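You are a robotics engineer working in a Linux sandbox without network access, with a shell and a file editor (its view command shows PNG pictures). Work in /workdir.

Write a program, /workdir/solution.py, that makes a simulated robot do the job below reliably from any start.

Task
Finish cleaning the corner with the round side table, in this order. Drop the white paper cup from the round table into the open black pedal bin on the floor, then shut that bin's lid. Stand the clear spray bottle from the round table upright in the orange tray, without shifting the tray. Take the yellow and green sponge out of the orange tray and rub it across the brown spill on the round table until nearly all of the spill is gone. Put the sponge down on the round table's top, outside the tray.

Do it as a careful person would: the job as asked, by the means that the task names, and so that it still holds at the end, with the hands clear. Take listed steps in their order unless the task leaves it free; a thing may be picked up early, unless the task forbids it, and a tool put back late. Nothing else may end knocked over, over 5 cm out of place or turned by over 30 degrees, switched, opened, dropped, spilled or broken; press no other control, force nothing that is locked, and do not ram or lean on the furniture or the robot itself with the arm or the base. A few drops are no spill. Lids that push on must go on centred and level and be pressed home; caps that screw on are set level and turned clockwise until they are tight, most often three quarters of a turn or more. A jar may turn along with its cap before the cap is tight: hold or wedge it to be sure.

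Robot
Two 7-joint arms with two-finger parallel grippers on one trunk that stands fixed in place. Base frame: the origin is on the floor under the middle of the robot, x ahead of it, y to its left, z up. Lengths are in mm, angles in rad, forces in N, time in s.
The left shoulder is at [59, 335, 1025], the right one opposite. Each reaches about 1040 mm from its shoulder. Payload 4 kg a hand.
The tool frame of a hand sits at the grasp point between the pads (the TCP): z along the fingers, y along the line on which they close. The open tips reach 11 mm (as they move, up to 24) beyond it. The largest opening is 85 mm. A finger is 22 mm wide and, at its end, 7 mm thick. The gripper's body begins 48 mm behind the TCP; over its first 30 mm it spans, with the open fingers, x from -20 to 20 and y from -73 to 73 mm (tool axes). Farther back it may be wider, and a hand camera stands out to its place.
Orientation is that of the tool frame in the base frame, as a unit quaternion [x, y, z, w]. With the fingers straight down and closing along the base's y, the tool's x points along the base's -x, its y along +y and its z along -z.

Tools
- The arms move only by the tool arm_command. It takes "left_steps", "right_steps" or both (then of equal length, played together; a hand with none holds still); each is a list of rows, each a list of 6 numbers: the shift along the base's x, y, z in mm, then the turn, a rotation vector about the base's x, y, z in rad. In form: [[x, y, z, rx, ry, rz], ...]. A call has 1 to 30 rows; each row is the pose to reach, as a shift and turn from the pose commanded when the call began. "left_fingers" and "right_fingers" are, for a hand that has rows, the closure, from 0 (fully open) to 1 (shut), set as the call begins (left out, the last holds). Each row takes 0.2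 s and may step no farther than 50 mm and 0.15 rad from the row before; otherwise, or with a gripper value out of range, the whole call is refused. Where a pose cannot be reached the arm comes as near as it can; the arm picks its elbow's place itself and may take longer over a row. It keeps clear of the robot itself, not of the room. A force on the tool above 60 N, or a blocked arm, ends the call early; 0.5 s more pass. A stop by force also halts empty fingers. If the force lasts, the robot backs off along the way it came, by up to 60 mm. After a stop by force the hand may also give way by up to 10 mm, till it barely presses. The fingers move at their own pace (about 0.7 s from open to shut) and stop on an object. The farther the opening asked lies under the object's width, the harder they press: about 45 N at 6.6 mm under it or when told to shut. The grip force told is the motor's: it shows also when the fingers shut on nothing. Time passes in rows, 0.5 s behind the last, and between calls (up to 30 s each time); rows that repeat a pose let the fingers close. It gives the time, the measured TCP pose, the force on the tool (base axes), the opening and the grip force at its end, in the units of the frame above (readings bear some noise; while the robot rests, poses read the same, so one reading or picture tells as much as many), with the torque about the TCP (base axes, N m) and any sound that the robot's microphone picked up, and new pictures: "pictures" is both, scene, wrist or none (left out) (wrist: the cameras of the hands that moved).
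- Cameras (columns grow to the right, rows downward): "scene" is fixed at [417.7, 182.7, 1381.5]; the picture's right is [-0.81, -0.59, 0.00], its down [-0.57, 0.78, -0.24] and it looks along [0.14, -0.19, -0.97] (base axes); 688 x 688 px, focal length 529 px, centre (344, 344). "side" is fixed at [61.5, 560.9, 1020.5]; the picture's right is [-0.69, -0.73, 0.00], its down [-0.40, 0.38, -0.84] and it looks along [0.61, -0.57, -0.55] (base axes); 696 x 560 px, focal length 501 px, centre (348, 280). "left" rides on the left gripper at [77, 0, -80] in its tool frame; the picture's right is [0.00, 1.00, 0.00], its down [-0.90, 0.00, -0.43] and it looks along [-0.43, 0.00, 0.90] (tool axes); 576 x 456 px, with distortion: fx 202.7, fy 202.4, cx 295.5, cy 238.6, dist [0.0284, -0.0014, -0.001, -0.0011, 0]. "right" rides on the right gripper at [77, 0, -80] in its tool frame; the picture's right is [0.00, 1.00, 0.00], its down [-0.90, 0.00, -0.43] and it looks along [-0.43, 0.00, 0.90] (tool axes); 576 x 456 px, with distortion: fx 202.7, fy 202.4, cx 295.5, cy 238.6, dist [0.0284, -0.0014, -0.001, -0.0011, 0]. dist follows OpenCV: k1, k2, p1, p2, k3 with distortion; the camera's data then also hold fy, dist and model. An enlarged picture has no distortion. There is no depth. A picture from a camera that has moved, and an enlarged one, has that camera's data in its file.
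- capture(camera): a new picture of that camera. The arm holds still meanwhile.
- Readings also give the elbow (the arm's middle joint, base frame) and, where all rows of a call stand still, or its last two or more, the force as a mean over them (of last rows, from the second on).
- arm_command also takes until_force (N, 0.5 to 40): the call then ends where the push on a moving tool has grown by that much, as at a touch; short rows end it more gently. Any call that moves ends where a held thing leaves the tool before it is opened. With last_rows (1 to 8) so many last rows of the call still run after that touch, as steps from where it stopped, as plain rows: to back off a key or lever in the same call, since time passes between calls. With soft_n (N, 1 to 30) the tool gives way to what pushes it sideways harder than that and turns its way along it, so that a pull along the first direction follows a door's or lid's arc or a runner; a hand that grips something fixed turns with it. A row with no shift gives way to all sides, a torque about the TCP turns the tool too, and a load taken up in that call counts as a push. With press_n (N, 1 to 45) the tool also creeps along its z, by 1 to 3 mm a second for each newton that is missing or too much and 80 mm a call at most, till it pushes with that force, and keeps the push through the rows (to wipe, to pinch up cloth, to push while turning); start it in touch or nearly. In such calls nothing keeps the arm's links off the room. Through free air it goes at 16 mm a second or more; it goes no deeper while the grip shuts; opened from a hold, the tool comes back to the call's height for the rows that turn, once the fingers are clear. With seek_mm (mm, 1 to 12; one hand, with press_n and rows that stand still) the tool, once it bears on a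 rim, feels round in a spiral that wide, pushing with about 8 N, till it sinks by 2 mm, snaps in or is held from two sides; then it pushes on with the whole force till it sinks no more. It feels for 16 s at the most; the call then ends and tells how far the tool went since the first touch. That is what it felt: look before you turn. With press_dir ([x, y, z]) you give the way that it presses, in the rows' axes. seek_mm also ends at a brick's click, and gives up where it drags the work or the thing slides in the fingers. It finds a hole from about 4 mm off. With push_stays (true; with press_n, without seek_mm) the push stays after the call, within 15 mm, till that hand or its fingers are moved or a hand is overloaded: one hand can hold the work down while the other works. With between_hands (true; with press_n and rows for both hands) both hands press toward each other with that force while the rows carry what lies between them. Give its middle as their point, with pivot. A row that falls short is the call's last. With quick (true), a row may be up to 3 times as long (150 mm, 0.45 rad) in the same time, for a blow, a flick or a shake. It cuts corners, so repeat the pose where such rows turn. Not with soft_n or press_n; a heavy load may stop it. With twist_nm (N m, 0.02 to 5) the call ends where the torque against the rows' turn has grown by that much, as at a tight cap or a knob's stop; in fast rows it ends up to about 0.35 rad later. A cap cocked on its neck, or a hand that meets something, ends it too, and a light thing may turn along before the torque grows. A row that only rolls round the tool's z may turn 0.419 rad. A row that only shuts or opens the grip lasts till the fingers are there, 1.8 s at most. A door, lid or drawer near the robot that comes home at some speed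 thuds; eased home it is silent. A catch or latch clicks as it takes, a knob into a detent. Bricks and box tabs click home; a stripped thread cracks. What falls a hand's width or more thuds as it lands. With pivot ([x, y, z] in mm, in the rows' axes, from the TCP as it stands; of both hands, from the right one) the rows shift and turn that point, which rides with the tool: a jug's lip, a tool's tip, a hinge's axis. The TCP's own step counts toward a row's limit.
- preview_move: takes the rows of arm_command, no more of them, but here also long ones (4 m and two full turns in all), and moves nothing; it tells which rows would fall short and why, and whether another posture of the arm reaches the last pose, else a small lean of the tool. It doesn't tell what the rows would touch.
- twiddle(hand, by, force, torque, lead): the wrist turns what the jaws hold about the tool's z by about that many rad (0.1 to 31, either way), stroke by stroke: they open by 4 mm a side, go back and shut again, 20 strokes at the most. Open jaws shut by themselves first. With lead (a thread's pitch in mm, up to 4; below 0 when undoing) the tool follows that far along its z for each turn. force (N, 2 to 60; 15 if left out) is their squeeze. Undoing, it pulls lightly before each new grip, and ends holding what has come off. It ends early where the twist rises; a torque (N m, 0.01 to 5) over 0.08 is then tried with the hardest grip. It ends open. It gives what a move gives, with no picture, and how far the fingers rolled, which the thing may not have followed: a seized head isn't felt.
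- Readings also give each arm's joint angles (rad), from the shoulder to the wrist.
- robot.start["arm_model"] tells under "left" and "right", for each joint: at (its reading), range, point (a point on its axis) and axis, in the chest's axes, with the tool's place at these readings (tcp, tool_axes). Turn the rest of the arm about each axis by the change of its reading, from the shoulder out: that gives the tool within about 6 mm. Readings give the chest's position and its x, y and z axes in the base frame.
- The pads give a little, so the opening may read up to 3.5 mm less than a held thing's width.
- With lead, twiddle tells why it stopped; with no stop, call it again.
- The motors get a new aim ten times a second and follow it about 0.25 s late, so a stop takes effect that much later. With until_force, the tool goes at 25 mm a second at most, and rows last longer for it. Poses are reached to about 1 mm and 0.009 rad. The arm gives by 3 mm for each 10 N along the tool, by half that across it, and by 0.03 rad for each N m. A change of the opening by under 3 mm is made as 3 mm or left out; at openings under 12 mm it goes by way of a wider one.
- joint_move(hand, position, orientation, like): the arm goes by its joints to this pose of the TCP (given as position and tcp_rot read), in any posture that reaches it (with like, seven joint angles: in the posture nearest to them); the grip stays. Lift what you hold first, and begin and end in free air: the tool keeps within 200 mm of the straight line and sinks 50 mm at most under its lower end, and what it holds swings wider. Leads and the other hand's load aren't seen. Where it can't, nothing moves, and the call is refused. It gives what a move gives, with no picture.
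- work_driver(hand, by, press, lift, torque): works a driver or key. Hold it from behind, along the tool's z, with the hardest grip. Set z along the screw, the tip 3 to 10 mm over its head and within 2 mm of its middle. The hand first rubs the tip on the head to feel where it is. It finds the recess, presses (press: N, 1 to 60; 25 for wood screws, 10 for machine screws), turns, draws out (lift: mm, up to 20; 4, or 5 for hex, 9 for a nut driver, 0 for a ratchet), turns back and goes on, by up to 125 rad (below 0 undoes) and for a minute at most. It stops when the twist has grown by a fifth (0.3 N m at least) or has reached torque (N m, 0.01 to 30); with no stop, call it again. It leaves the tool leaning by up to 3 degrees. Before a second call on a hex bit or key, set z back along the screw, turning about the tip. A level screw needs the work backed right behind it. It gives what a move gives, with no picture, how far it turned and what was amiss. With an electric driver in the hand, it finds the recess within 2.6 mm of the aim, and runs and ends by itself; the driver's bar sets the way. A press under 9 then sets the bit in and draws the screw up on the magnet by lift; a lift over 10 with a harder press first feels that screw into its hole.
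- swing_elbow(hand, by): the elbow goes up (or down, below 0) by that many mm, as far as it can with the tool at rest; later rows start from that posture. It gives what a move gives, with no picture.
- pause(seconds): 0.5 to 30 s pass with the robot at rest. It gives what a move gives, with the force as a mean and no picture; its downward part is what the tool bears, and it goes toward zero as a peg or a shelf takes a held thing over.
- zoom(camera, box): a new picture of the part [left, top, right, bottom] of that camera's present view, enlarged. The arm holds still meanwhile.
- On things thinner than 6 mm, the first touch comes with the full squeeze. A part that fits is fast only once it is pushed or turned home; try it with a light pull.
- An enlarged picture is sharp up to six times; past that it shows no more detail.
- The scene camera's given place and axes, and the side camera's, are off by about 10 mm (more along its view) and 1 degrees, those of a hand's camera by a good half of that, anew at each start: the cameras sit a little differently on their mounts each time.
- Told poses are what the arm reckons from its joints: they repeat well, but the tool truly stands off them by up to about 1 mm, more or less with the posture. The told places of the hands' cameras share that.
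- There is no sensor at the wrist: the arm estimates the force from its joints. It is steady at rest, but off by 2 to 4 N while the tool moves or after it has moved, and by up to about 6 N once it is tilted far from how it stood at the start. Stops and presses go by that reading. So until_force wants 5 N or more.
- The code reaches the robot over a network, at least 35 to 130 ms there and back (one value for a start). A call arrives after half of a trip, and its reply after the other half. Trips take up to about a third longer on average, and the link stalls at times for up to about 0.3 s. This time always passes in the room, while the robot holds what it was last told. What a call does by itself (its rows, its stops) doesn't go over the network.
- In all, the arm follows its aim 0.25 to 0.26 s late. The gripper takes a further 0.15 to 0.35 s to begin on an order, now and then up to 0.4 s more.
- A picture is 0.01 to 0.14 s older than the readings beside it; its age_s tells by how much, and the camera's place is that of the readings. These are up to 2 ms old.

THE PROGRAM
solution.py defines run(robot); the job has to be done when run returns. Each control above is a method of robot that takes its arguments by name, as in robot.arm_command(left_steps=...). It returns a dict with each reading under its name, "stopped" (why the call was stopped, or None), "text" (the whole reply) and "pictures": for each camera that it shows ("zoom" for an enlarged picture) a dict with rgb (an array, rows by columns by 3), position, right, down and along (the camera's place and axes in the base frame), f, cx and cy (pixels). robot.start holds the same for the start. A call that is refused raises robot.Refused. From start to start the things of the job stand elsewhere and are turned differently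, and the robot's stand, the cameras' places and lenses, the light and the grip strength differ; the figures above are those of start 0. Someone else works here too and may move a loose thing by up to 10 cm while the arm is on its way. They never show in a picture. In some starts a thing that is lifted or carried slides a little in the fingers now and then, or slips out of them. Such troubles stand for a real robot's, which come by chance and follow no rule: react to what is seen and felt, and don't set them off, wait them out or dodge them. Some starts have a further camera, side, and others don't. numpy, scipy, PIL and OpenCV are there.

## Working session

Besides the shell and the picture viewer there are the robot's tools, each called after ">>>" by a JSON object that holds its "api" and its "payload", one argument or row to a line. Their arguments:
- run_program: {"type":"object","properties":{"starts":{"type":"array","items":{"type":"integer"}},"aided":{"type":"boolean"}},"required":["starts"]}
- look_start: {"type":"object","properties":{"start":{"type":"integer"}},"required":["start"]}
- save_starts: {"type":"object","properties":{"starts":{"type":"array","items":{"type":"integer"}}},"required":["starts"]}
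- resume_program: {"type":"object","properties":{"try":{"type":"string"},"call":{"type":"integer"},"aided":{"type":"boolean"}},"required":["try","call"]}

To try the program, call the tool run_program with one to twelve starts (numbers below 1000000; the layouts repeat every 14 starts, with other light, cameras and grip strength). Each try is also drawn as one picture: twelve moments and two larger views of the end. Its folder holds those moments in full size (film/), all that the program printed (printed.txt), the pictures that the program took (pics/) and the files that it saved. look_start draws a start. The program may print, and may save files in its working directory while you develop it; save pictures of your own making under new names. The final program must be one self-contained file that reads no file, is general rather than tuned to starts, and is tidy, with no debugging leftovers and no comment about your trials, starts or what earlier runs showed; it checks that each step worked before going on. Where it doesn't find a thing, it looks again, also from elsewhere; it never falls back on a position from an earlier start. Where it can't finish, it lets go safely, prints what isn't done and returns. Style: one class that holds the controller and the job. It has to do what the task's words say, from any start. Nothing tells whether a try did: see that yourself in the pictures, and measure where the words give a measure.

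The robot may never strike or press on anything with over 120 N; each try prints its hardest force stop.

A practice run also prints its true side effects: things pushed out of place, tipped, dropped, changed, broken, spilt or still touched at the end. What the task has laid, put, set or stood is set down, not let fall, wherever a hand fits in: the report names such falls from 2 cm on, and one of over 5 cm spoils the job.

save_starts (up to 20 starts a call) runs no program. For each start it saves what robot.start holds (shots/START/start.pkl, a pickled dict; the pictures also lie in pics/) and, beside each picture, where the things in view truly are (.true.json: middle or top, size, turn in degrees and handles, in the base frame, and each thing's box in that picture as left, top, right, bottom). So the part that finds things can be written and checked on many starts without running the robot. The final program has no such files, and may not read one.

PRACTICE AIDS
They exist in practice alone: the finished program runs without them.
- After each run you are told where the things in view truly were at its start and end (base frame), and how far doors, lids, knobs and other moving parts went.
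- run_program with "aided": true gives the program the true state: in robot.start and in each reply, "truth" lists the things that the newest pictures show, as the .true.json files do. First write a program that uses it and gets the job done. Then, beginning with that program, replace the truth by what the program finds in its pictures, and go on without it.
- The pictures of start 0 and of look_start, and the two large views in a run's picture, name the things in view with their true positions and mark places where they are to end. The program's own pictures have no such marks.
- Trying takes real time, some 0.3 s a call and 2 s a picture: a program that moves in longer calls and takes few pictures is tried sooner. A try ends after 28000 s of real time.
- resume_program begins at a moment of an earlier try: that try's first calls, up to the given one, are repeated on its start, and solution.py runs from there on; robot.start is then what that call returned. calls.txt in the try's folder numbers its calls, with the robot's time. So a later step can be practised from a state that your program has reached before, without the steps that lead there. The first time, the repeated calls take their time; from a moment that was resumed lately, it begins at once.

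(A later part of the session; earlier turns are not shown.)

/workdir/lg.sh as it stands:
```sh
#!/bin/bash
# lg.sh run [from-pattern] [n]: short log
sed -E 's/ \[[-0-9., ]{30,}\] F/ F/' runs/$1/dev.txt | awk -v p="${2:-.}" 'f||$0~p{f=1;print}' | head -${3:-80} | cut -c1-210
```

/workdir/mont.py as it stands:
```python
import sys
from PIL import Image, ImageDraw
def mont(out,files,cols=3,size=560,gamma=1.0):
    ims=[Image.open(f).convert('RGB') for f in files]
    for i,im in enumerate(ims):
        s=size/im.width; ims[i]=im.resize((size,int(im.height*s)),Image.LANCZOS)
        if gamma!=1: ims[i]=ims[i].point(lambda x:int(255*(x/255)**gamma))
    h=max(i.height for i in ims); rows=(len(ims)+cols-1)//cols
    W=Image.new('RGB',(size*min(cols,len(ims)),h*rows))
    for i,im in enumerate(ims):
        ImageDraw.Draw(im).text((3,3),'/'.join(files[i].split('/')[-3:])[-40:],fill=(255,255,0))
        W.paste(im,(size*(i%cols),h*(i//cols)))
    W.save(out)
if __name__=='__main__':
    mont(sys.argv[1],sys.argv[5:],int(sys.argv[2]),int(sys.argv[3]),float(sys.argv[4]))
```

```bash
cd /workdir; ./lg.sh 029_start111 "STEP stand_the_bottle" 100 | cut -c1-175 | sed 's/command\///; s/travel\/travel/travel/'; ls runs/029_start111/pics | grep png | tr '\n' ' ' | cut -c1-1200
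```

```text
STEP stand_the_bottle True
   find_spill None True [1933, 1933]
   find_sponge None True [[802.0, 49.0, 540.0], -44.8]
l 150.1 16 travel [779  72 686] F [0.2, -1.4, -2.8] w 85.3 0.1 
   find_sponge left True [[802.2, 47.0, 540.0], -44.3]
l 153.4 5 close_in/take_sponge [787  61 626] F [1.7, 0.8, -2.4] w 85.3 0.1 
   find_sponge left True [[802.9, 47.0, 540.0], -44.7]
l 155.9 3 close_in/take_sponge [795  56 592] F [-0.6, -0.3, -1.5] w 85.3 0.0 
   find_sponge left True [[802.7, 46.2, 540.0], -44.7]
l 158.2 3 close_in/take_sponge [800  49 557] F [1.3, 0.1, -2.2] w 85.3 0.1 
   find_sponge left True [[802.5, 45.6, 540.0], -44.9]
l 159.9 1 grip/grip [800  49 558] F [0.2, 0.3, 0.3] w 54.8 4.6 
l 160.8 1 pick_up/take_sponge [799  49 563] F [1.7, -0.2, -3.0] w 54.5 2.9 
l 162.0 1 grip/grip [800  49 564] F [0.0, -0.1, -2.2] w 43.5 5.2 
l 162.8 1 pick_up/take_sponge [800  49 569] F [0.9, -0.8, -2.3] w 43.5 5.1 
l 165.9 9 travel [783  33 570] F [0.6, -1.0, -3.1] w 43.5 5.0 
l 167.3 3 lower/set_sponge_down [783  32 563] F [3.1, 0.0, -1.7] w 44.1 5.3 ['stopped in row 3 (left hand): the force on the tool changed by as much as was asked; the 
l 169.0 1 grip/grip [783  33 563] F [2.9, 0.5, -2.1] w 85.3 0.0 
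l 170.6 5 back_off/let_go [762  30 652] F [0.3, 0.1, -2.5] w 85.3 0.1 
   find_sponge left True [[788.0, 31.6, 540.0], 10.2]
l 175.5 19 travel [370 400 841] F [1.4, -1.8, -0.4] w 85.3 0.0 
r 180.5 17 travel [756  25 686] F [0.8, 1.9, -1.0] w 85.3 0.1 
   find_sponge right True [[787.1, 31.4, 540.0], 10.2]
r 184.6 5 close_in/take_sponge [768  28 627] F [0.0, 1.9, 0.2] w 85.3 0.0 
   find_sponge right True [[787.2, 31.2, 540.0], 10.3]
r 187.0 3 close_in/take_sponge [776  29 591] F [0.4, 1.7, -0.6] w 85.3 0.1 
   find_sponge right True [[787.1, 31.1, 540.0], 10.2]
r 189.2 3 close_in/take_sponge [783  30 557] F [1.9, 0.9, 0.0] w 85.3 0.1 
   find_sponge right True [[787.0, 31.2, 540.0], 10.7]
r 190.9 1 grip/grip [783  30 559] F [1.0, 0.0, 1.2] w 54.8 3.4 
r 191.9 1 pick_up/take_sponge [782  29 563] F [1.7, 1.5, -2.1] w 54.5 2.9 
r 194.1 1 grip/grip [783  30 564] F [1.4, 1.5, -0.3] w 44.1 5.2 
r 194.9 1 pick_up/take_sponge [783  30 569] F [1.0, 1.1, -2.0] w 44.1 4.7 
INJECT rub 0.45
r 198.3 9 travel [764 -77 638] F [0.0, 0.7, -2.0] w 44.1 4.4 
r 199.5 1 travel [764 -77 638] F [0.0, 0.9, -1.8] w 71.9 0.0 
r 200.9 1 travel [764 -77 638] F [0.0, 1.0, -1.9] w 42.0 0.1 
TRAVEL FAILED right [ 736. -226.  566.] None
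STEP wipe_the_spill False
   find_spill None True [1917, 1933]
r 204.9 1 grip/grip [764 -77 638] F [0.0, 1.1, -1.9] w 85.3 0.0 
r 206.5 5 back_off/let_go [743 -80 726] F [1.6, 1.2, -2.4] w 85.3 0.2 
r 210.5 15 travel [ 371 -400  841] F [0.9, 2.3, -0.3] w 85.3 0.1 
   find_sponge None True [[791.3, -81.1, 540.0], 41.6]
r 214.9 16 travel [781 -94 690] F [1.9, 1.9, -1.3] w 85.3 0.0 
   find_sponge right True [[788.8, -82.3, 540.0], 38.0]
r 217.0 5 travel [ 762 -115  690] F [1.2, 1.3, 0.1] w 85.3 0.1 
   find_sponge right True [[781.8, -76.3, 540.0], 26.1]
r 219.9 9 travel [746 -86 691] F [0.0, -0.1, -1.8] w 85.3 0.0 
   find_sponge right True [[783.0, -70.7, 540.0], -49.7]
r 222.5 7 travel [745 -48 680] F [-0.5, 2.6, -0.8] w 85.3 0.1 
   find_sponge right True [[798.3, -96.0, 540.0], -57.8]
r 224.0 1 travel [763 -73 680] F [-0.3, 0.7, -1.8] w 85.3 0.1 
   find_sponge right True [[794.9, -89.5, 540.0], -58.1]
r 227.4 5 close_in/take_sponge [773 -75 622] F [-1.6, 1.9, -0.9] w 85.3 0.1 
   find_sponge right True [[786.6, -86.2, 540.0], -57.6]
r 229.6 3 close_in/take_sponge [774 -78 590] F [-1.0, 2.1, -0.5] w 85.3 0.1 
   find_sponge right True [[782.3, -86.6, 540.0], -57.6]
r 231.8 3 close_in/take_sponge [779 -82 560] F [-1.0, 3.0, 3.7] w 85.3 0.0 
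   find_sponge right True [[777.4, -88.4, 540.0], -45.1]
r 233.5 1 grip/grip [779 -83 560] F [-2.1, 2.4, 4.3] w 55.1 4.4 
r 234.8 3 pick_up/take_sponge [778 -83 573] F [-1.3, 1.7, -1.7] w 53.9 1.4 
r 236.0 1 grip/grip [778 -83 574] F [-0.7, 0.6, -1.7] w 44.1 4.7 
r 237.2 3 pick_up/take_sponge [779 -83 590] F [0.0, 1.7, -3.1] w 44.1 4.7 
r 242.3 19 travel [ 741 -230  569] F [3.4, 3.1, -0.8] w 43.5 3.7 
r 243.8 3 lower/rub [ 741 -230  561] F [3.4, 2.1, -3.0] w 43.5 3.8 ['stopped in row 3 (right hand): the force on the tool changed by as much as was asked; the commande
r 249.3 22 rub/wipe_the_spill [ 744 -227  547] F [2.2, 3.7, 6.1] w 42.9 2.0 
r 251.8 2 rub/wipe_the_spill [ 740 -230  556] F [2.7, 2.5, -2.9] w 43.2 3.0 
r 253.4 4 travel [ 672 -252  569] F [1.4, 2.9, -2.9] w 43.2 3.3 
r 255.2 3 lower/rub [ 674 -251  552] F [1.0, 0.6, -1.1] w 43.2 3.7 ['stopped in row 3 (right hand): the force on the tool changed by as much as was asked; the commande
r 259.4 18 rub/wipe_the_spill [ 676 -247  547] F [-1.8, 4.3, 7.4] w 43.2 2.3 
r 261.2 2 rub/wipe_the_spill [ 673 -250  557] F [1.3, 1.9, -2.9] w 43.5 2.6 
r 263.1 5 travel [ 767 -204  568] F [1.4, 3.6, -2.2] w 43.2 1.8 
r 264.4 3 lower/rub [ 768 -204  553] F [0.9, 1.3, 2.5] w 43.5 3.4 
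r 268.7 16 rub/wipe_the_spill [ 770 -199  547] F [-1.2, 6.5, 7.4] w 43.2 2.2 
r 269.8 2 rub/wipe_the_spill [ 767 -204  553] F [1.2, 2.1, -3.2] w 42.9 2.3 
r 273.4 14 travel [ 539 -218  651] F [0.7, 1.6, -1.2] w 42.9 1.8 ['heard: thud, thud']
   find_spill right True [2281, 1933]
r 277.5 13 travel [ 736 -237  569] F [1.8, 2.3, -2.8] w 42.9 1.5 
r 278.8 3 lower/rub [ 737 -237  563] F [2.1, 2.5, -1.6] w 42.9 2.3 ['stopped in row 3 (right hand): the force on the tool changed by as much as was asked; the commande
r 283.8 22 rub/wipe_the_spill [ 740 -231  547] F [0.2, 5.5, 8.6] w 43.2 2.7 
r 284.9 2 rub/wipe_the_spill [ 736 -237  553] F [1.9, 3.3, -2.9] w 42.9 0.9 
r 288.1 4 travel [ 668 -267  569] F [1.9, 2.4, -1.9] w 42.9 1.3 
r 289.4 3 lower/rub [ 668 -267  551] F [1.9, 1.7, -2.2] w 42.9 1.8 
r 294.1 20 rub/wipe_the_spill [ 671 -262  547] F [1.3, 5.5, 7.8] w 43.2 2.6 
r 295.1 2 rub/wipe_the_spill [ 668 -266  555] F [0.6, 1.6, -3.6] w 42.9 0.8 
r 299.1 8 travel [ 762 -203  568] F [2.1, 2.1, -2.6] w 42.9 0.3 
r 302.8 3 lower/rub [ 762 -203  550] F [3.6, 3.5, -1.4] w 42.9 0.9 
r 307.3 18 rub/wipe_the_spill [ 764 -198  547] F [-0.1, 5.0, 8.7] w 43.5 3.1 
r 309.0 2 rub/wipe_the_spill [ 763 -204  556] F [2.1, 1.9, -4.5] w 42.3 0.4 
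STEP wipe_the_spill False
   find_spill None True [2221, 1933]
r 313.5 1 grip/grip [ 763 -204  554] F [1.6, 2.7, -3.3] w 84.7 0.0 
r 315.1 5 back_off/let_go [ 741 -219  639] F [4.0, 2.1, -3.2] w 84.7 0.0 
r 319.2 15 travel [ 370 -400  840] F [1.4, 1.5, -0.3] w 84.7 0.0 
   find_sponge None False None
l 332.6 12 travel [679 117 831] F [0.9, -0.4, -2.8] w 85.3 0.0 
   find_sponge left False None
l 336.0 8 travel [ 551 -102  831] F [1.5, -0.3, -2.8] w 85.3 0.0 
   find_sponge left False None
000_left.png 000_right.png 000_scene.png 000_side.png 007_scene.png 008_zoom.png 011_left.png 015_left.png 021_right.png 025_right.png 030_scene.png 031_zoom.png 036_right.png 038_right.png 041_right.png 043_right.png 050_right.png 056_zoom.png 057_zoom.png 058_scene.png 063_left.png 079_scene.png 080_zoom.png 083_right.png 086_right.png 088_right.png 090_right.png 096_right.png 101_right.png 105_zoom.png 106_zoom.png 109_left.png 112_left.png 114_left.png 116_left.png 128_left.png 134_right.png 136_right.png 138_right.png 140_right.png 150_right.png 152_scene.png 154_zoom.png 159_zoom.png 163_right.png 166_right.png 169_right.png 172_right.png 175_right.png 178_right.png 180_right.png 182_right.png 207_right.png 229_zoom.png 236_zoom.png 240_left.png 243_left.png 248_right.png 251_right.png 256_zoom.png 257_zoom.png 258_zoom.png 261_left.png 264_left.png 270_right.png 273_right.png 277_zoom.png 278_zoom.png 279_zoom.png 282_left.png 285_left.png 292_right.png 295_right.png 299_zoom.png 300_zoom.png 301_zoom.png 304_left.png 308_left.png 313_right.png 316_right.png 320_zoom.png 321_zoom.png 324_left.png 328_left.png 334_right.png 337_right.png 341_zoom.png 342_zoom.png 346_left.png
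```

```bash
cd /workdir && ./lg.sh 029_start113 "INJECT" 90 | cut -c1-150 | sed 's/command\///; s/travel\/travel/travel/' | grep -v "^[lr] .*travel \[" | head -60
```

```text
INJECT rub 0.48
TRAVEL FAILED right [ 702. -258.  567.] None
STEP wipe_the_spill False
   find_spill None True [1842, 1853]
r 200.2 1 grip/grip [ 692 -124  639] F [0.7, 0.1, 0.6] w 84.8 0.1 
r 201.9 5 back_off/let_go [ 675 -135  727] F [1.3, 0.3, -0.2] w 84.8 0.0 
   find_sponge None True [[689.2, -140.9, 537.0], 10.3]
   find_sponge right True [[691.7, -141.8, 537.0], 9.4]
r 213.2 5 close_in/take_sponge [ 670 -145  624] F [0.9, -0.1, -0.2] w 84.8 0.0 
   find_sponge right True [[692.2, -142.8, 537.0], 6.4]
r 215.4 3 close_in/take_sponge [ 678 -143  588] F [2.4, 1.1, -0.1] w 84.8 0.0 
   find_sponge right True [[691.9, -143.8, 537.0], 3.5]
r 217.6 3 close_in/take_sponge [ 687 -145  554] F [2.4, 0.4, 0.1] w 84.8 0.0 
   find_sponge right False [[691.9, -143.8, 537.0], 3.5]
r 219.2 1 grip/grip [ 687 -145  555] F [1.8, 0.5, 0.6] w 54.0 4.3 
r 220.1 2 pick_up/take_sponge [ 687 -145  567] F [1.9, 0.1, -1.6] w 54.0 4.3 
r 221.3 1 grip/grip [ 687 -145  568] F [2.2, -0.1, -1.9] w 43.6 7.0 
r 222.2 2 pick_up/take_sponge [ 688 -145  581] F [1.3, 0.0, -1.0] w 43.6 6.9 
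r 226.1 3 lower/rub [ 705 -257  550] F [2.6, 2.3, 3.1] w 43.6 7.3 
r 230.6 20 rub/wipe_the_spill [ 703 -253  545] F [-2.3, 4.0, 8.5] w 43.6 8.0 
r 231.6 2 rub/wipe_the_spill [ 704 -257  557] F [1.8, 0.8, -0.9] w 43.6 6.8 
r 236.5 3 lower/rub [ 610 -273  549] F [3.0, -1.2, 1.9] w 43.6 6.8 
r 240.7 18 rub/wipe_the_spill [ 614 -267  545] F [4.4, 3.3, 6.6] w 43.9 8.5 
r 241.6 2 rub/wipe_the_spill [ 610 -274  556] F [0.4, -1.3, -1.4] w 43.6 6.9 
r 246.6 3 lower/rub [ 727 -241  548] F [2.3, 1.6, 2.3] w 43.6 7.1 
r 249.5 12 rub/wipe_the_spill [ 726 -237  546] F [-0.6, 3.4, 8.1] w 43.6 7.2 
r 250.5 2 rub/wipe_the_spill [ 727 -242  557] F [1.7, 0.7, -0.7] w 43.6 7.6 
r 254.8 3 lower/rub [ 610 -250  549] F [2.6, 0.9, 0.8] w 43.6 7.5 
r 257.4 10 rub/wipe_the_spill [ 608 -244  545] F [0.1, 5.4, 7.7] w 43.6 8.5 
r 258.3 2 rub/wipe_the_spill [ 608 -250  558] F [2.1, 0.7, -0.6] w 43.6 6.4 
   find_spill right True [541, 1853]
r 266.8 3 lower/rub [ 724 -240  550] F [2.2, 1.2, 1.6] w 43.6 7.1 
r 271.4 20 rub/wipe_the_spill [ 722 -236  546] F [-1.4, 3.8, 9.0] w 43.6 7.2 
r 272.3 2 rub/wipe_the_spill [ 722 -241  556] F [2.9, 0.8, 0.4] w 43.6 7.3 
r 276.0 3 lower/rub [ 630 -293  549] F [2.5, 0.2, 1.2] w 43.6 7.6 
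r 279.7 16 rub/wipe_the_spill [ 631 -286  545] F [0.5, 7.4, 9.1] w 43.9 8.0 
r 280.7 2 rub/wipe_the_spill [ 630 -293  556] F [2.1, -0.2, -0.8] w 43.6 6.8 
   find_spill right True [458, 1853]
r 288.4 3 lower/rub [ 724 -239  549] F [2.6, 0.6, 3.3] w 43.6 7.0 
r 291.8 14 rub/wipe_the_spill [ 723 -235  546] F [-0.6, 3.2, 7.2] w 43.6 7.1 
r 292.9 2 rub/wipe_the_spill [ 724 -239  557] F [2.1, 0.1, -0.1] w 43.6 7.3 
r 296.2 3 lower/rub [ 641 -291  549] F [3.5, 0.3, 1.6] w 43.6 7.5 
r 298.8 10 rub/wipe_the_spill [ 641 -286  546] F [1.3, 3.8, 5.5] w 43.2 7.0 
r 299.8 2 rub/wipe_the_spill [ 640 -291  558] F [1.7, -0.1, -0.4] w 43.6 7.4 
   find_spill right True [420, 1853]
r 309.4 3 lower/set_sponge_down [ 670 -214  549] F [3.1, 0.1, 3.2] w 43.6 7.3 
r 310.7 1 grip/grip [ 669 -214  547] F [2.1, 0.2, 1.2] w 84.8 0.0 
r 312.4 5 back_off/let_go [ 647 -218  635] F [1.7, 0.8, 0.4] w 84.8 0.1 
   find_sponge right True [[688.7, -209.5, 537.0], 14.2]
STEP wipe_the_spill False
   find_spill None True [397, 1853]
   find_sponge None True [[687.8, -208.2, 537.0], 13.9]
   find_sponge right True [[689.0, -208.9, 537.0], 13.3]
r 322.9 5 close_in/take_sponge [ 670 -214  623] F [1.2, -0.3, 0.2] w 84.8 0.1 
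   find_sponge right True [[688.7, -208.9, 537.0], 13.9]
r 325.1 3 close_in/take_sponge [ 677 -211  589] F [1.7, 1.1, 0.0] w 84.8 0.1 
   find_sponge right True [[690.0, -209.1, 537.0], 14.1]
r 327.3 3 close_in/take_sponge [ 686 -210  554] F [0.7, 0.1, 0.8] w 84.8 0.0 
   find_sponge right True [[690.9, -209.1, 537.0], 13.8]
r 328.9 1 grip/grip [ 687 -210  556] F [-1.0, 0.2, 2.8] w 54.0 4.7 
```

```bash
cd /workdir && P=runs/029_start111/pics; Q=runs/029_start113/pics; ls $Q | grep png | tr '\n' ' ' | cut -c500-1200; python3 mont.py v/a.png 4 470 0.75 $P/159_zoom.png $P/163_right.png $P/172_right.png $P/182_right.png $P/207_right.png $P/236_zoom.png $(ls $Q/*_zoom.png | tail -6 | head -1) $(ls $Q/*_right.png | tail -11 | head -1)
```

```text
g 135_right.png 137_right.png 139_right.png 149_right.png 150_scene.png 152_zoom.png 157_zoom.png 161_right.png 163_right.png 165_right.png 167_right.png 197_right.png 212_right.png 226_right.png 233_right.png 234_zoom.png 237_zoom.png 240_right.png 242_right.png 244_right.png 247_right.png 265_right.png 271_right.png 274_zoom.png 275_zoom.png 
```

View /workdir/v/a.png

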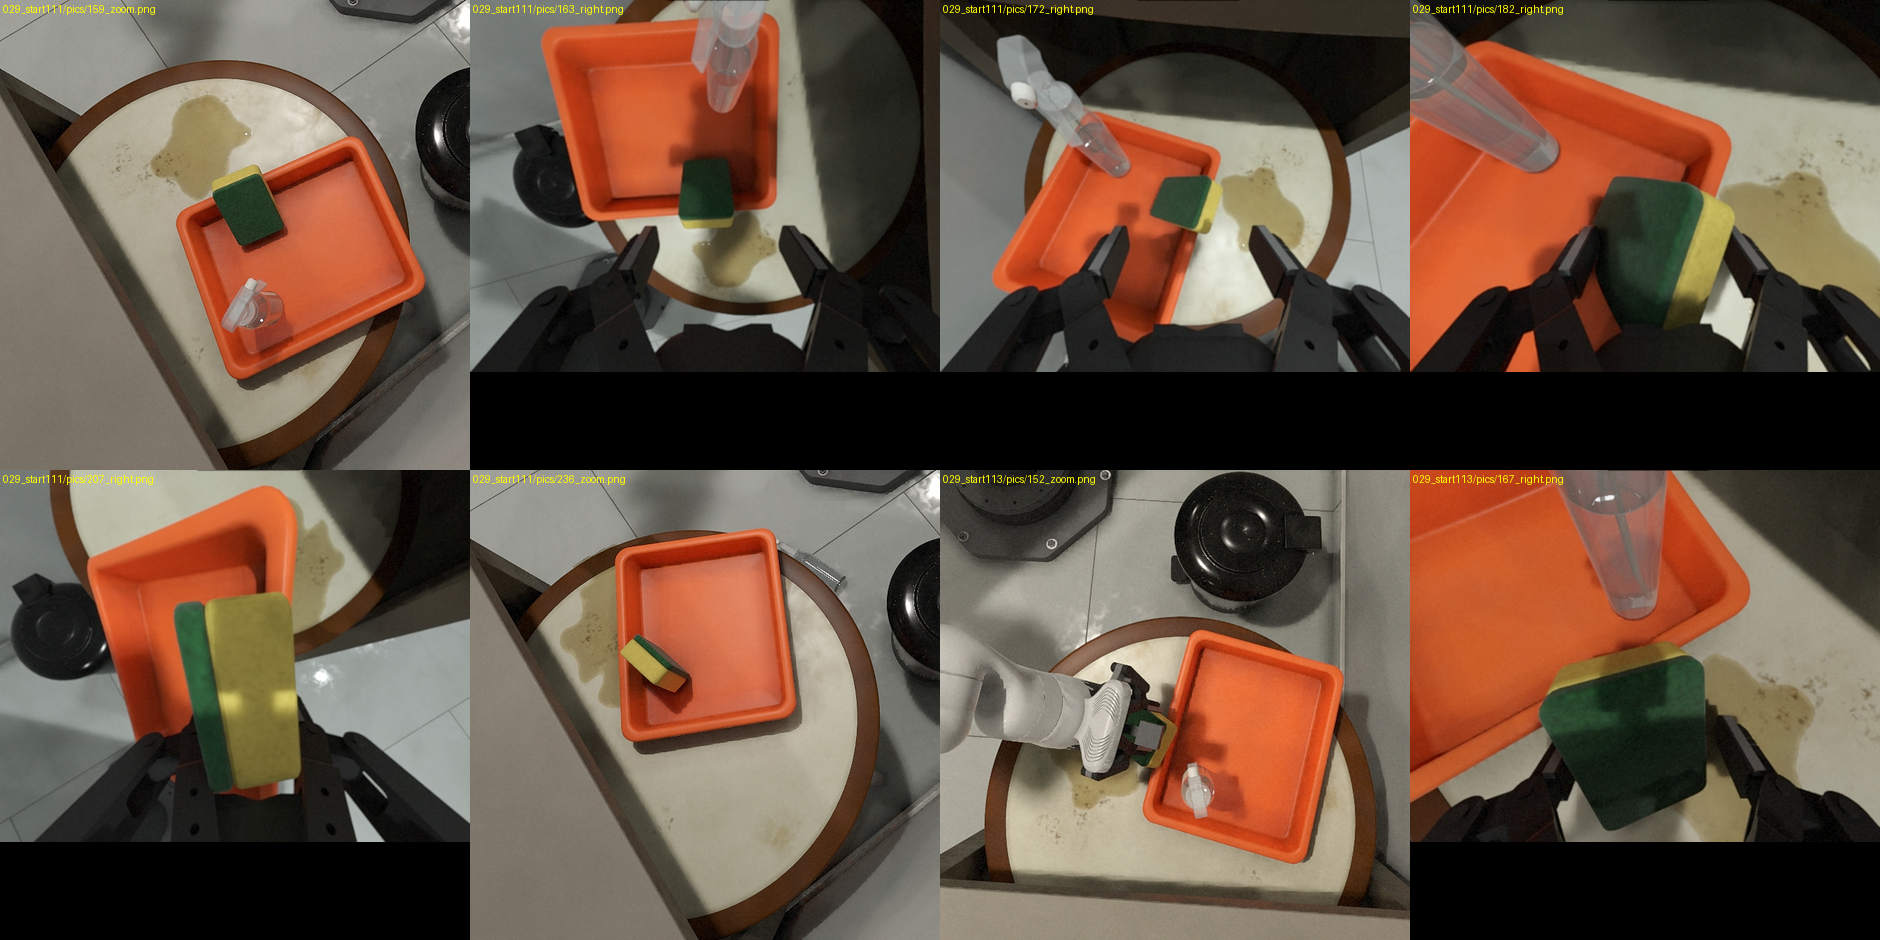

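```bash
cd /workdir && rm -rf old/src_029 && cp -r src old/src_029 && grep -n "sponge" src/10_base.py src/15_see.py src/30_arm.py src/35_find.py | cut -c1-150; cat td2.py; cat mock.py | head -90
```

```text
src/10_base.py:1:"""Clean the corner with the round side table: cup, bin lid, spray bottle, spill, sponge.
src/10_base.py:149:def sponge_spheres(centre, yaw):
src/15_see.py:76:def sponge_outline(view):
src/30_arm.py:16:        self.sponge = None      # (middle, yaw)
src/30_arm.py:129:        if self.sponge is not None:
src/30_arm.py:130:            gaps["sponge"] = corner_gap(oblong_gap(points, *self.sponge, SPONGE_HALF, 8),
src/30_arm.py:131:                                        points[..., 2] - self.sponge[0][2] - SPONGE_HALF[2])
src/35_find.py:97:        self.desk = self.bin = self.cup = self.bottle = self.sponge = None
src/35_find.py:111:        self.cup, self.bottle, self.sponge = (next(filter(None, map(locate, views)), None)
src/35_find.py:112:                                              for locate in (self.cup_in, self.bottle_in, self.sponge_in))
src/35_find.py:170:    def sponge_in(self, view):
src/35_find.py:172:        found = fit_block(view, sponge_outline(view), middle, SPONGE_HALF[:2], SPONGE_SLICES)
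src/35_find.py:180:        for name, locate in (("cup", self.cup_in), ("bottle", self.bottle_in), ("sponge", self.sponge_in)):
src/35_find.py:194:    def find_sponge(self, hand=None):
src/35_find.py:195:        return self.find_loose("sponge", hand)
"""views of recorded Dev frames, with the mounts and state that the run had"""
from tdet import *
def vw(l): return remounted(raw_view(l),np.array(l['mounts'][l['cam']]))
"""kinematic stand-in for the robot, to find planner dead ends offline"""
import sys,pickle,copy,os,time,numpy as np
from scipy.spatial.transform import Rotation as Rot
from exp_lib import fk
from summ import truth
class Refused(Exception): pass
class Mock:
    Refused=Refused
    def __init__(s,start,moves={}):
        d=pickle.load(open(f'/workdir/shots/{start}/start.pkl','rb')); s.M=d['arm_model']; s.q={h:np.array(d[h+'_joint angles']) for h in s.M}
        cwd=os.getcwd(); os.chdir('/workdir'); s.T=truth(0); o=np.array(truth(start)['spot']['top'])-s.T['spot']['top']; cup=truth(start)['used paper cup']; os.chdir(cwd)
        for t in s.T.values():
            for k in ('centre','top','corners'):
                if k in t: t[k]=(np.array(t[k])+o).tolist()
        s.T['used paper cup']=cup; s.T['floor bin lid']['now']=98.
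        for n,m in moves.items():
            for k in ('centre','top','corners'):
                if k in s.T[n]: s.T[n][k]=(np.array(s.T[n][k])+m).tolist()
        s.w={h:85. for h in s.M}; s.f={h:0. for h in s.M}; s.held={}; s.t=0; s.d=d; s.start=s.out(); s.start.update({k:d[k] for k in('arm_model','chest position','pictures')}); s.trace=[]
    def out(s,stop=None):
        o={'stopped':stop,'text':stop or '','clock':round(s.t,1),'truth':copy.deepcopy(list(s.T.values()))}
        for h in s.M:
            x,R,pts,_=fk(s.M[h],s.q[h]); o.update({h+'_position':x.tolist(),h+'_tcp_rot':Rot.from_matrix(R).as_quat().tolist(),h+'_grip_width':s.w[h],h+'_grasp_force':s.f[h],h+'_joint angles':s.q[h].tolist(),h+'_elbow':pts[3].tolist(),h+'_wrist_force':0})
        return o
    def ik(s,h,q,p,R,n=6):
        m=s.M[h]; lo=np.array(m['range'])
        for i in range(n):
            x,A,pts,ax=fk(m,q); e=np.r_[(p-x)/300,Rot.from_matrix(R@A.T).as_rotvec()]
            if np.linalg.norm(e)<2e-3: break
            J=np.vstack([np.cross(ax,x-pts).T/300,ax.T]); d=J.T@np.linalg.solve(J@J.T+1e-3*np.eye(6),e)
            at=((q+d<lo[:,0])|(q+d>lo[:,1]))
            if at.any(): J=J*~at; d=J.T@np.linalg.solve(J@J.T+1e-3*np.eye(6),e)
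            q=np.clip(q+d*min(1,.3/max(abs(d).max(),1e-9)),lo[:,0],lo[:,1])
        return q,np.linalg.norm(e)*300
    def play(s,h,rows,rec=False):
        q=s.q[h]; x,R,_,_=fk(s.M[h],q); last=np.zeros(6)
        for r in np.array(rows):
            A=Rot.from_rotvec(last[3:]); w=(Rot.from_rotvec(r[3:])*A.inv()).as_rotvec(); n=int(max(np.linalg.norm(r[:3]-last[:3])/45,np.linalg.norm(w)/.14))+1
            for t in np.arange(1,n+1)/n: q,e=s.ik(h,q,x+last[:3]+t*(r[:3]-last[:3]),(Rot.from_rotvec(w*t)*A).as_matrix()@R,12)
            last=r
            if rec: s.trace.append((h,q))
            if e>4: return q,'fall short'
        return q,None
    def preview_move(s,**k):
        h='left' if 'left_steps' in k else 'right'; return {'text':s.play(h,k[h+'_steps'])[1] or 'ok'}
    def arm_command(s,**k):
        h='left' if 'left_steps' in k else 'right'; rows=np.array(k[h+'_steps']); assert len(rows)<=30
        st=np.diff(np.vstack([np.zeros(6),rows]),axis=0); assert np.linalg.norm(st[:,:3],axis=1).max()<=50
        x=fk(s.M[h],s.q[h])[0]; stop=None; s.t+=.5+.2*len(rows)
        if k.get('until_force',99)<7 and rows[-1][2]<-5:
            rows=rows*(max(-rows[-1][2]-(20 if s.w[h]<1 else 15 if h in s.held and s.held[h][0]=='spray bottle' else 6),1)/-rows[-1][2]); stop='force'
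        if h+'_fingers' in k:
            s.w[h]=85*(1-k[h+'_fingers']); s.f[h]=0
            for n,wd in (('used paper cup',10),('spray bottle',43),('sponge',60)):
                if s.w[h]<(wd if 'corners' not in s.T[n] or n=='sponge' else 45) and np.linalg.norm(x-s.T[n]['centre'])<57 and h not in s.held:
                    R=fk(s.M[h],s.q[h])[1]; s.held[h]=(n,x,R)
                    if n=='sponge':
                        c=np.array(s.T[n]['centre']); y=R[:,1]; c=c-((c-x)@y)*y; a=np.cross(y,[0,0,1.]); s.T[n]['centre']=c.tolist(); s.T[n]['corners']=[(c+45*i*a+30*j*y).tolist() for i,j in((-1,-1),(1,-1),(1,1),(-1,1))]
            if h in s.held:
                s.f[h]=5
                if s.w[h]>70:
                    n,x0,R0=s.held.pop(h); D=fk(s.M[h],s.q[h])[1]@R0.T; s.f[h]=0
                    for kk in('centre','corners'):
                        if kk in s.T[n]: s.T[n][kk]=((np.array(s.T[n][kk])-x0)@D.T+x).tolist()
        if s.w[h]==60 or abs(s.w[h]-60)<.1:
            if x[2]<420: s.T['floor bin lid']['now']=0.
        s.q[h],e=s.play(h,rows,True); return s.out(e or stop)
    def joint_move(s,hand,position,orientation,like):
        s.q[hand]=s.ik(hand,np.array(like,float),np.array(position),Rot.from_quat(orientation).as_matrix(),60)[0]; s.t+=8; return s.out()
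    def capture(s,**k): return s.out()
    def zoom(s,**k): return s.out()
    def pause(s,**k): return s.out()
if __name__=='__main__':
    os.makedirs('/tmp/m',exist_ok=True); code=open('/workdir/solution.py').read(); os.chdir('/tmp/m')
    for st in map(int,sys.argv[1:]):
        open('dev.txt','w'); g={}; exec(code,g); t=time.time(); r=Mock(st); g['run'](r); L=open('dev.txt').read().split('\n')
        print(st,'cpu',round(time.time()-t),'t',round(r.t),[l[:90] for l in L if 'FAILED' in l or 'False' in l or 'short' in l])
```

```bash
cd /workdir && cat build.sh && wc -l src/*.py && cat src/10_base.py
```

```text
#!/bin/bash
# ./build.sh [last file: default src/50_run.py]
cd /workdir; cat src/10_base.py src/15_see.py src/20_match.py src/22_things.py src/30_arm.py src/35_find.py src/40_job.py "${1:-src/50_run.py}" > solution.py; python3 -m py_compile solution.py
  155 src/10_base.py
  115 src/15_see.py
  119 src/20_match.py
  100 src/22_things.py
  351 src/30_arm.py
  256 src/35_find.py
  415 src/40_job.py
    4 src/50_run.py
   63 src/dev_both.py
   38 src/dev_log.py
   18 src/dev_resume.py
   25 src/dev_slip.py
   78 src/dev_truth.py
   18 src/exp_cup.py
   14 src/exp_held.py
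   22 src/exp_topple.py
 1791 total
"""Clean the corner with the round side table: cup, bin lid, spray bottle, spill, sponge.

Things are found by fitting their shapes to the overhead and hand cameras' pictures. The hands move
along ways that are checked against those shapes, and each step is confirmed by sight or by touch.

Lengths are in mm and angles in degrees; a pose is a pair (position, rotation matrix).
"""
import itertools

import cv2
import numpy as np
from scipy.optimize import least_squares
from scipy.spatial import KDTree
from scipy.spatial.transform import Rotation

UP = np.array([0.0, 0.0, 1.0])
OPEN, ROUND_BOTTLE, AJAR = 85.0, 62.0, 36.0     # openings of the fingers
REACH = (258.0, 716.0)          # shoulder to wrist, short of the ends of the elbow joint
REST_JOINTS = [-0.5, 0.5, -0.3, 2.2, 0.2, 0.4, 0.0]
MOUNT_ERRORS = {"scene": [10, 10, 15, 1, 1, 1], "left": [6, 6, 8, 0.6, 0.6, 0.6], "right": [6, 6, 8, 0.6, 0.6, 0.6]}

# Sizes of the things. Where they stand is always found in the pictures.
TABLE_HEIGHT, TABLE_RADIUS, INLAY_RADIUS, DESK_HEIGHT = 521.0, 279.0, 247.0, 760.0
TRAY_HALF, TRAY_HEIGHT, TRAY_FLOOR = np.array([135.0, 114.0]), 45.0, 3.0
TRAY_SLICES = [(44.0, 1.6, 19.5), (36.0, 1.6, 19.5), (2.0, 23.0, 15.0)]      # height, inset, corner radius
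CUP_RADIUS, CUP_HEIGHT = 32.5, 70.0
BOTTLE_RADIUS, BOTTLE_HEIGHT = 21.5, 185.0
SPONGE_HALF = np.array([45.0, 30.0, 16.0])
SPONGE_SLICES = [(16.0, 0.5, 7.0), (8.0, 0.0, 7.0)]
BIN_RADIUS, BIN_HEIGHT, HINGE_OUT = 128.0, 312.0, 139.0
LID_LENGTH, LID_THICKNESS = 269.0, 35.0


# ---------------------------------------------------------------- geometry

def heading(az):
    az = np.radians(az)
    return np.stack([np.cos(az), np.sin(az), np.zeros_like(az)], axis=-1)


def bearing(v):
    return float(np.degrees(np.arctan2(v[1], v[0])))


def wrap(angle, period=360.0):
    return (angle + period / 2) % period - period / 2


def turn(axis, angle):
    return Rotation.from_rotvec(np.radians(angle) * np.asarray(axis, float)).as_matrix()


def hand_axes(az, tilt):
    """Fingers leaning by tilt from straight down toward az, the camera on the far side."""
    return turn(UP, az) @ turn([0, 1, 0], -tilt) @ np.diag([1.0, -1.0, -1.0])


def shifted(pose, by):
    return pose[0] + by, pose[1]


def backed(pose, by):
    return pose[0] - by * pose[1][:, 2], pose[1]


def stacked(poses):
    return np.array([p for p, _ in poses]), np.array([a for _, a in poses])


def pose_gap(first, second):
    """The distance and the angle between two poses."""
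    angle = Rotation.from_matrix(first[1] @ second[1].T).magnitude()
    return np.linalg.norm(first[0] - second[0]), np.degrees(angle)


def sample_path(poses, step, angle_step=0.12):
    """Poses along the straight lines through the given ones, without the first."""
    out = []
    for (p, a), (q, b) in zip(poses, poses[1:]):
        spin = Rotation.from_matrix(b @ a.T).as_rotvec()
        count = int(max(np.linalg.norm(q - p) / step, np.linalg.norm(spin) / angle_step)) + 1
        t = np.arange(1, count + 1)[:, None] / count
        out += zip(p + t * (q - p), Rotation.from_rotvec(t * spin).as_matrix() @ a)
    return out


def rows_from(origin, poses):
    p, a = origin
    return [np.r_[q - p, Rotation.from_matrix(b @ a.T).as_rotvec()].tolist() for q, b in poses]


def corner_gap(*overhangs):
    """Signed distance to a block, from how far a point overhangs it along each axis."""
    outside = np.sqrt(sum(np.maximum(o, 0) ** 2 for o in overhangs))
    return outside + np.minimum(np.maximum.reduce(np.broadcast_arrays(*overhangs)), 0)


def oblong_gap(points, centre, yaw, half, rounding=0.0):
    """Signed distance, seen from above, to a rectangle with rounded corners."""
    d = points[..., :2] - centre[:2]
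    along, across = d @ heading(yaw)[:2], d @ heading(yaw + 90)[:2]
    return corner_gap(abs(along) - half[0] + rounding, abs(across) - half[1] + rounding) - rounding


def cylinder_gap(points, foot, axis, radius, low, high):
    d = points - foot
    h = d @ axis
    off = np.linalg.norm(d - h[..., None] * axis, axis=-1)
    return corner_gap(off - radius, np.maximum(low - h, h - high))


def lid_frame(mouth, az, angle):
    """The bin's hinge, the direction from it along the lid, and the lid's outward normal."""
    out, a = heading(az), np.radians(angle)
    return mouth + HINGE_OUT * out, np.sin(a) * UP - np.cos(a) * out, np.cos(a) * UP + np.sin(a) * out


def finger_tip(opening):
    """How far the tips reach beyond the grasp point."""
    return 24.0 - 13.0 * (opening / OPEN) ** 2


def hand_spheres(opening):
    """The gripper, its cameras and the wrist as rows of (x, y, z, radius) in the tool frame."""
    tip, half = finger_tip(opening), opening / 2
    balls = [(0, 0, -66, 18), (80, 0, -96, 21), (52, 0, -113, 9), (-46, 0, -95, 19), (-46, 0, -109, 19)]
    balls += [(62, y, -150, 24) for y in (-28, 0, 28)]
    balls += [(0, 0, z, 41) for z in range(-130, -311, -30)]
    for side in (-1, 1):
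        balls.append((0, side * 21, -70, 19))
        for x in (-1, 1):
            balls += [(5 * x, side * (half + 6), tip - back, 6) for back in (6, 16, 26, 36)]
            knuckle, root = np.array([half + 19, tip - 52]), np.array([48 + 0.16 * opening, -84])
            for y, z in np.linspace(knuckle, root, 3):
                balls.append((7 * x, side * y, z, 12))
            balls.append((10 * x, side * (half / 2 + 8), tip / 2 - 56, 9))
    return np.array(balls, float)


def rod_spheres(foot, axis, sections):
    return np.array([np.r_[foot + h * axis, radius] for h, radius in sections])


def bottle_spheres(foot, axis):
    """The first sphere sits on the foot and so reaches under it, as the bottle may slide down in the fingers."""
    return rod_spheres(foot, axis, [(h, BOTTLE_RADIUS) for h in range(0, 101, 25)] + [(135, 30), (160, 32)])


def sponge_spheres(centre, yaw):
    corners = itertools.product((-33, -11, 11, 33), (-18, 0, 18), (-4, 4))
    return np.array([np.r_[centre + turn(UP, yaw) @ c, 12.0] for c in corners])


def into_hand(spheres, pose):
    return np.c_[(spheres[:, :3] - pose[0]) @ pose[1], spheres[:, 3]]
```

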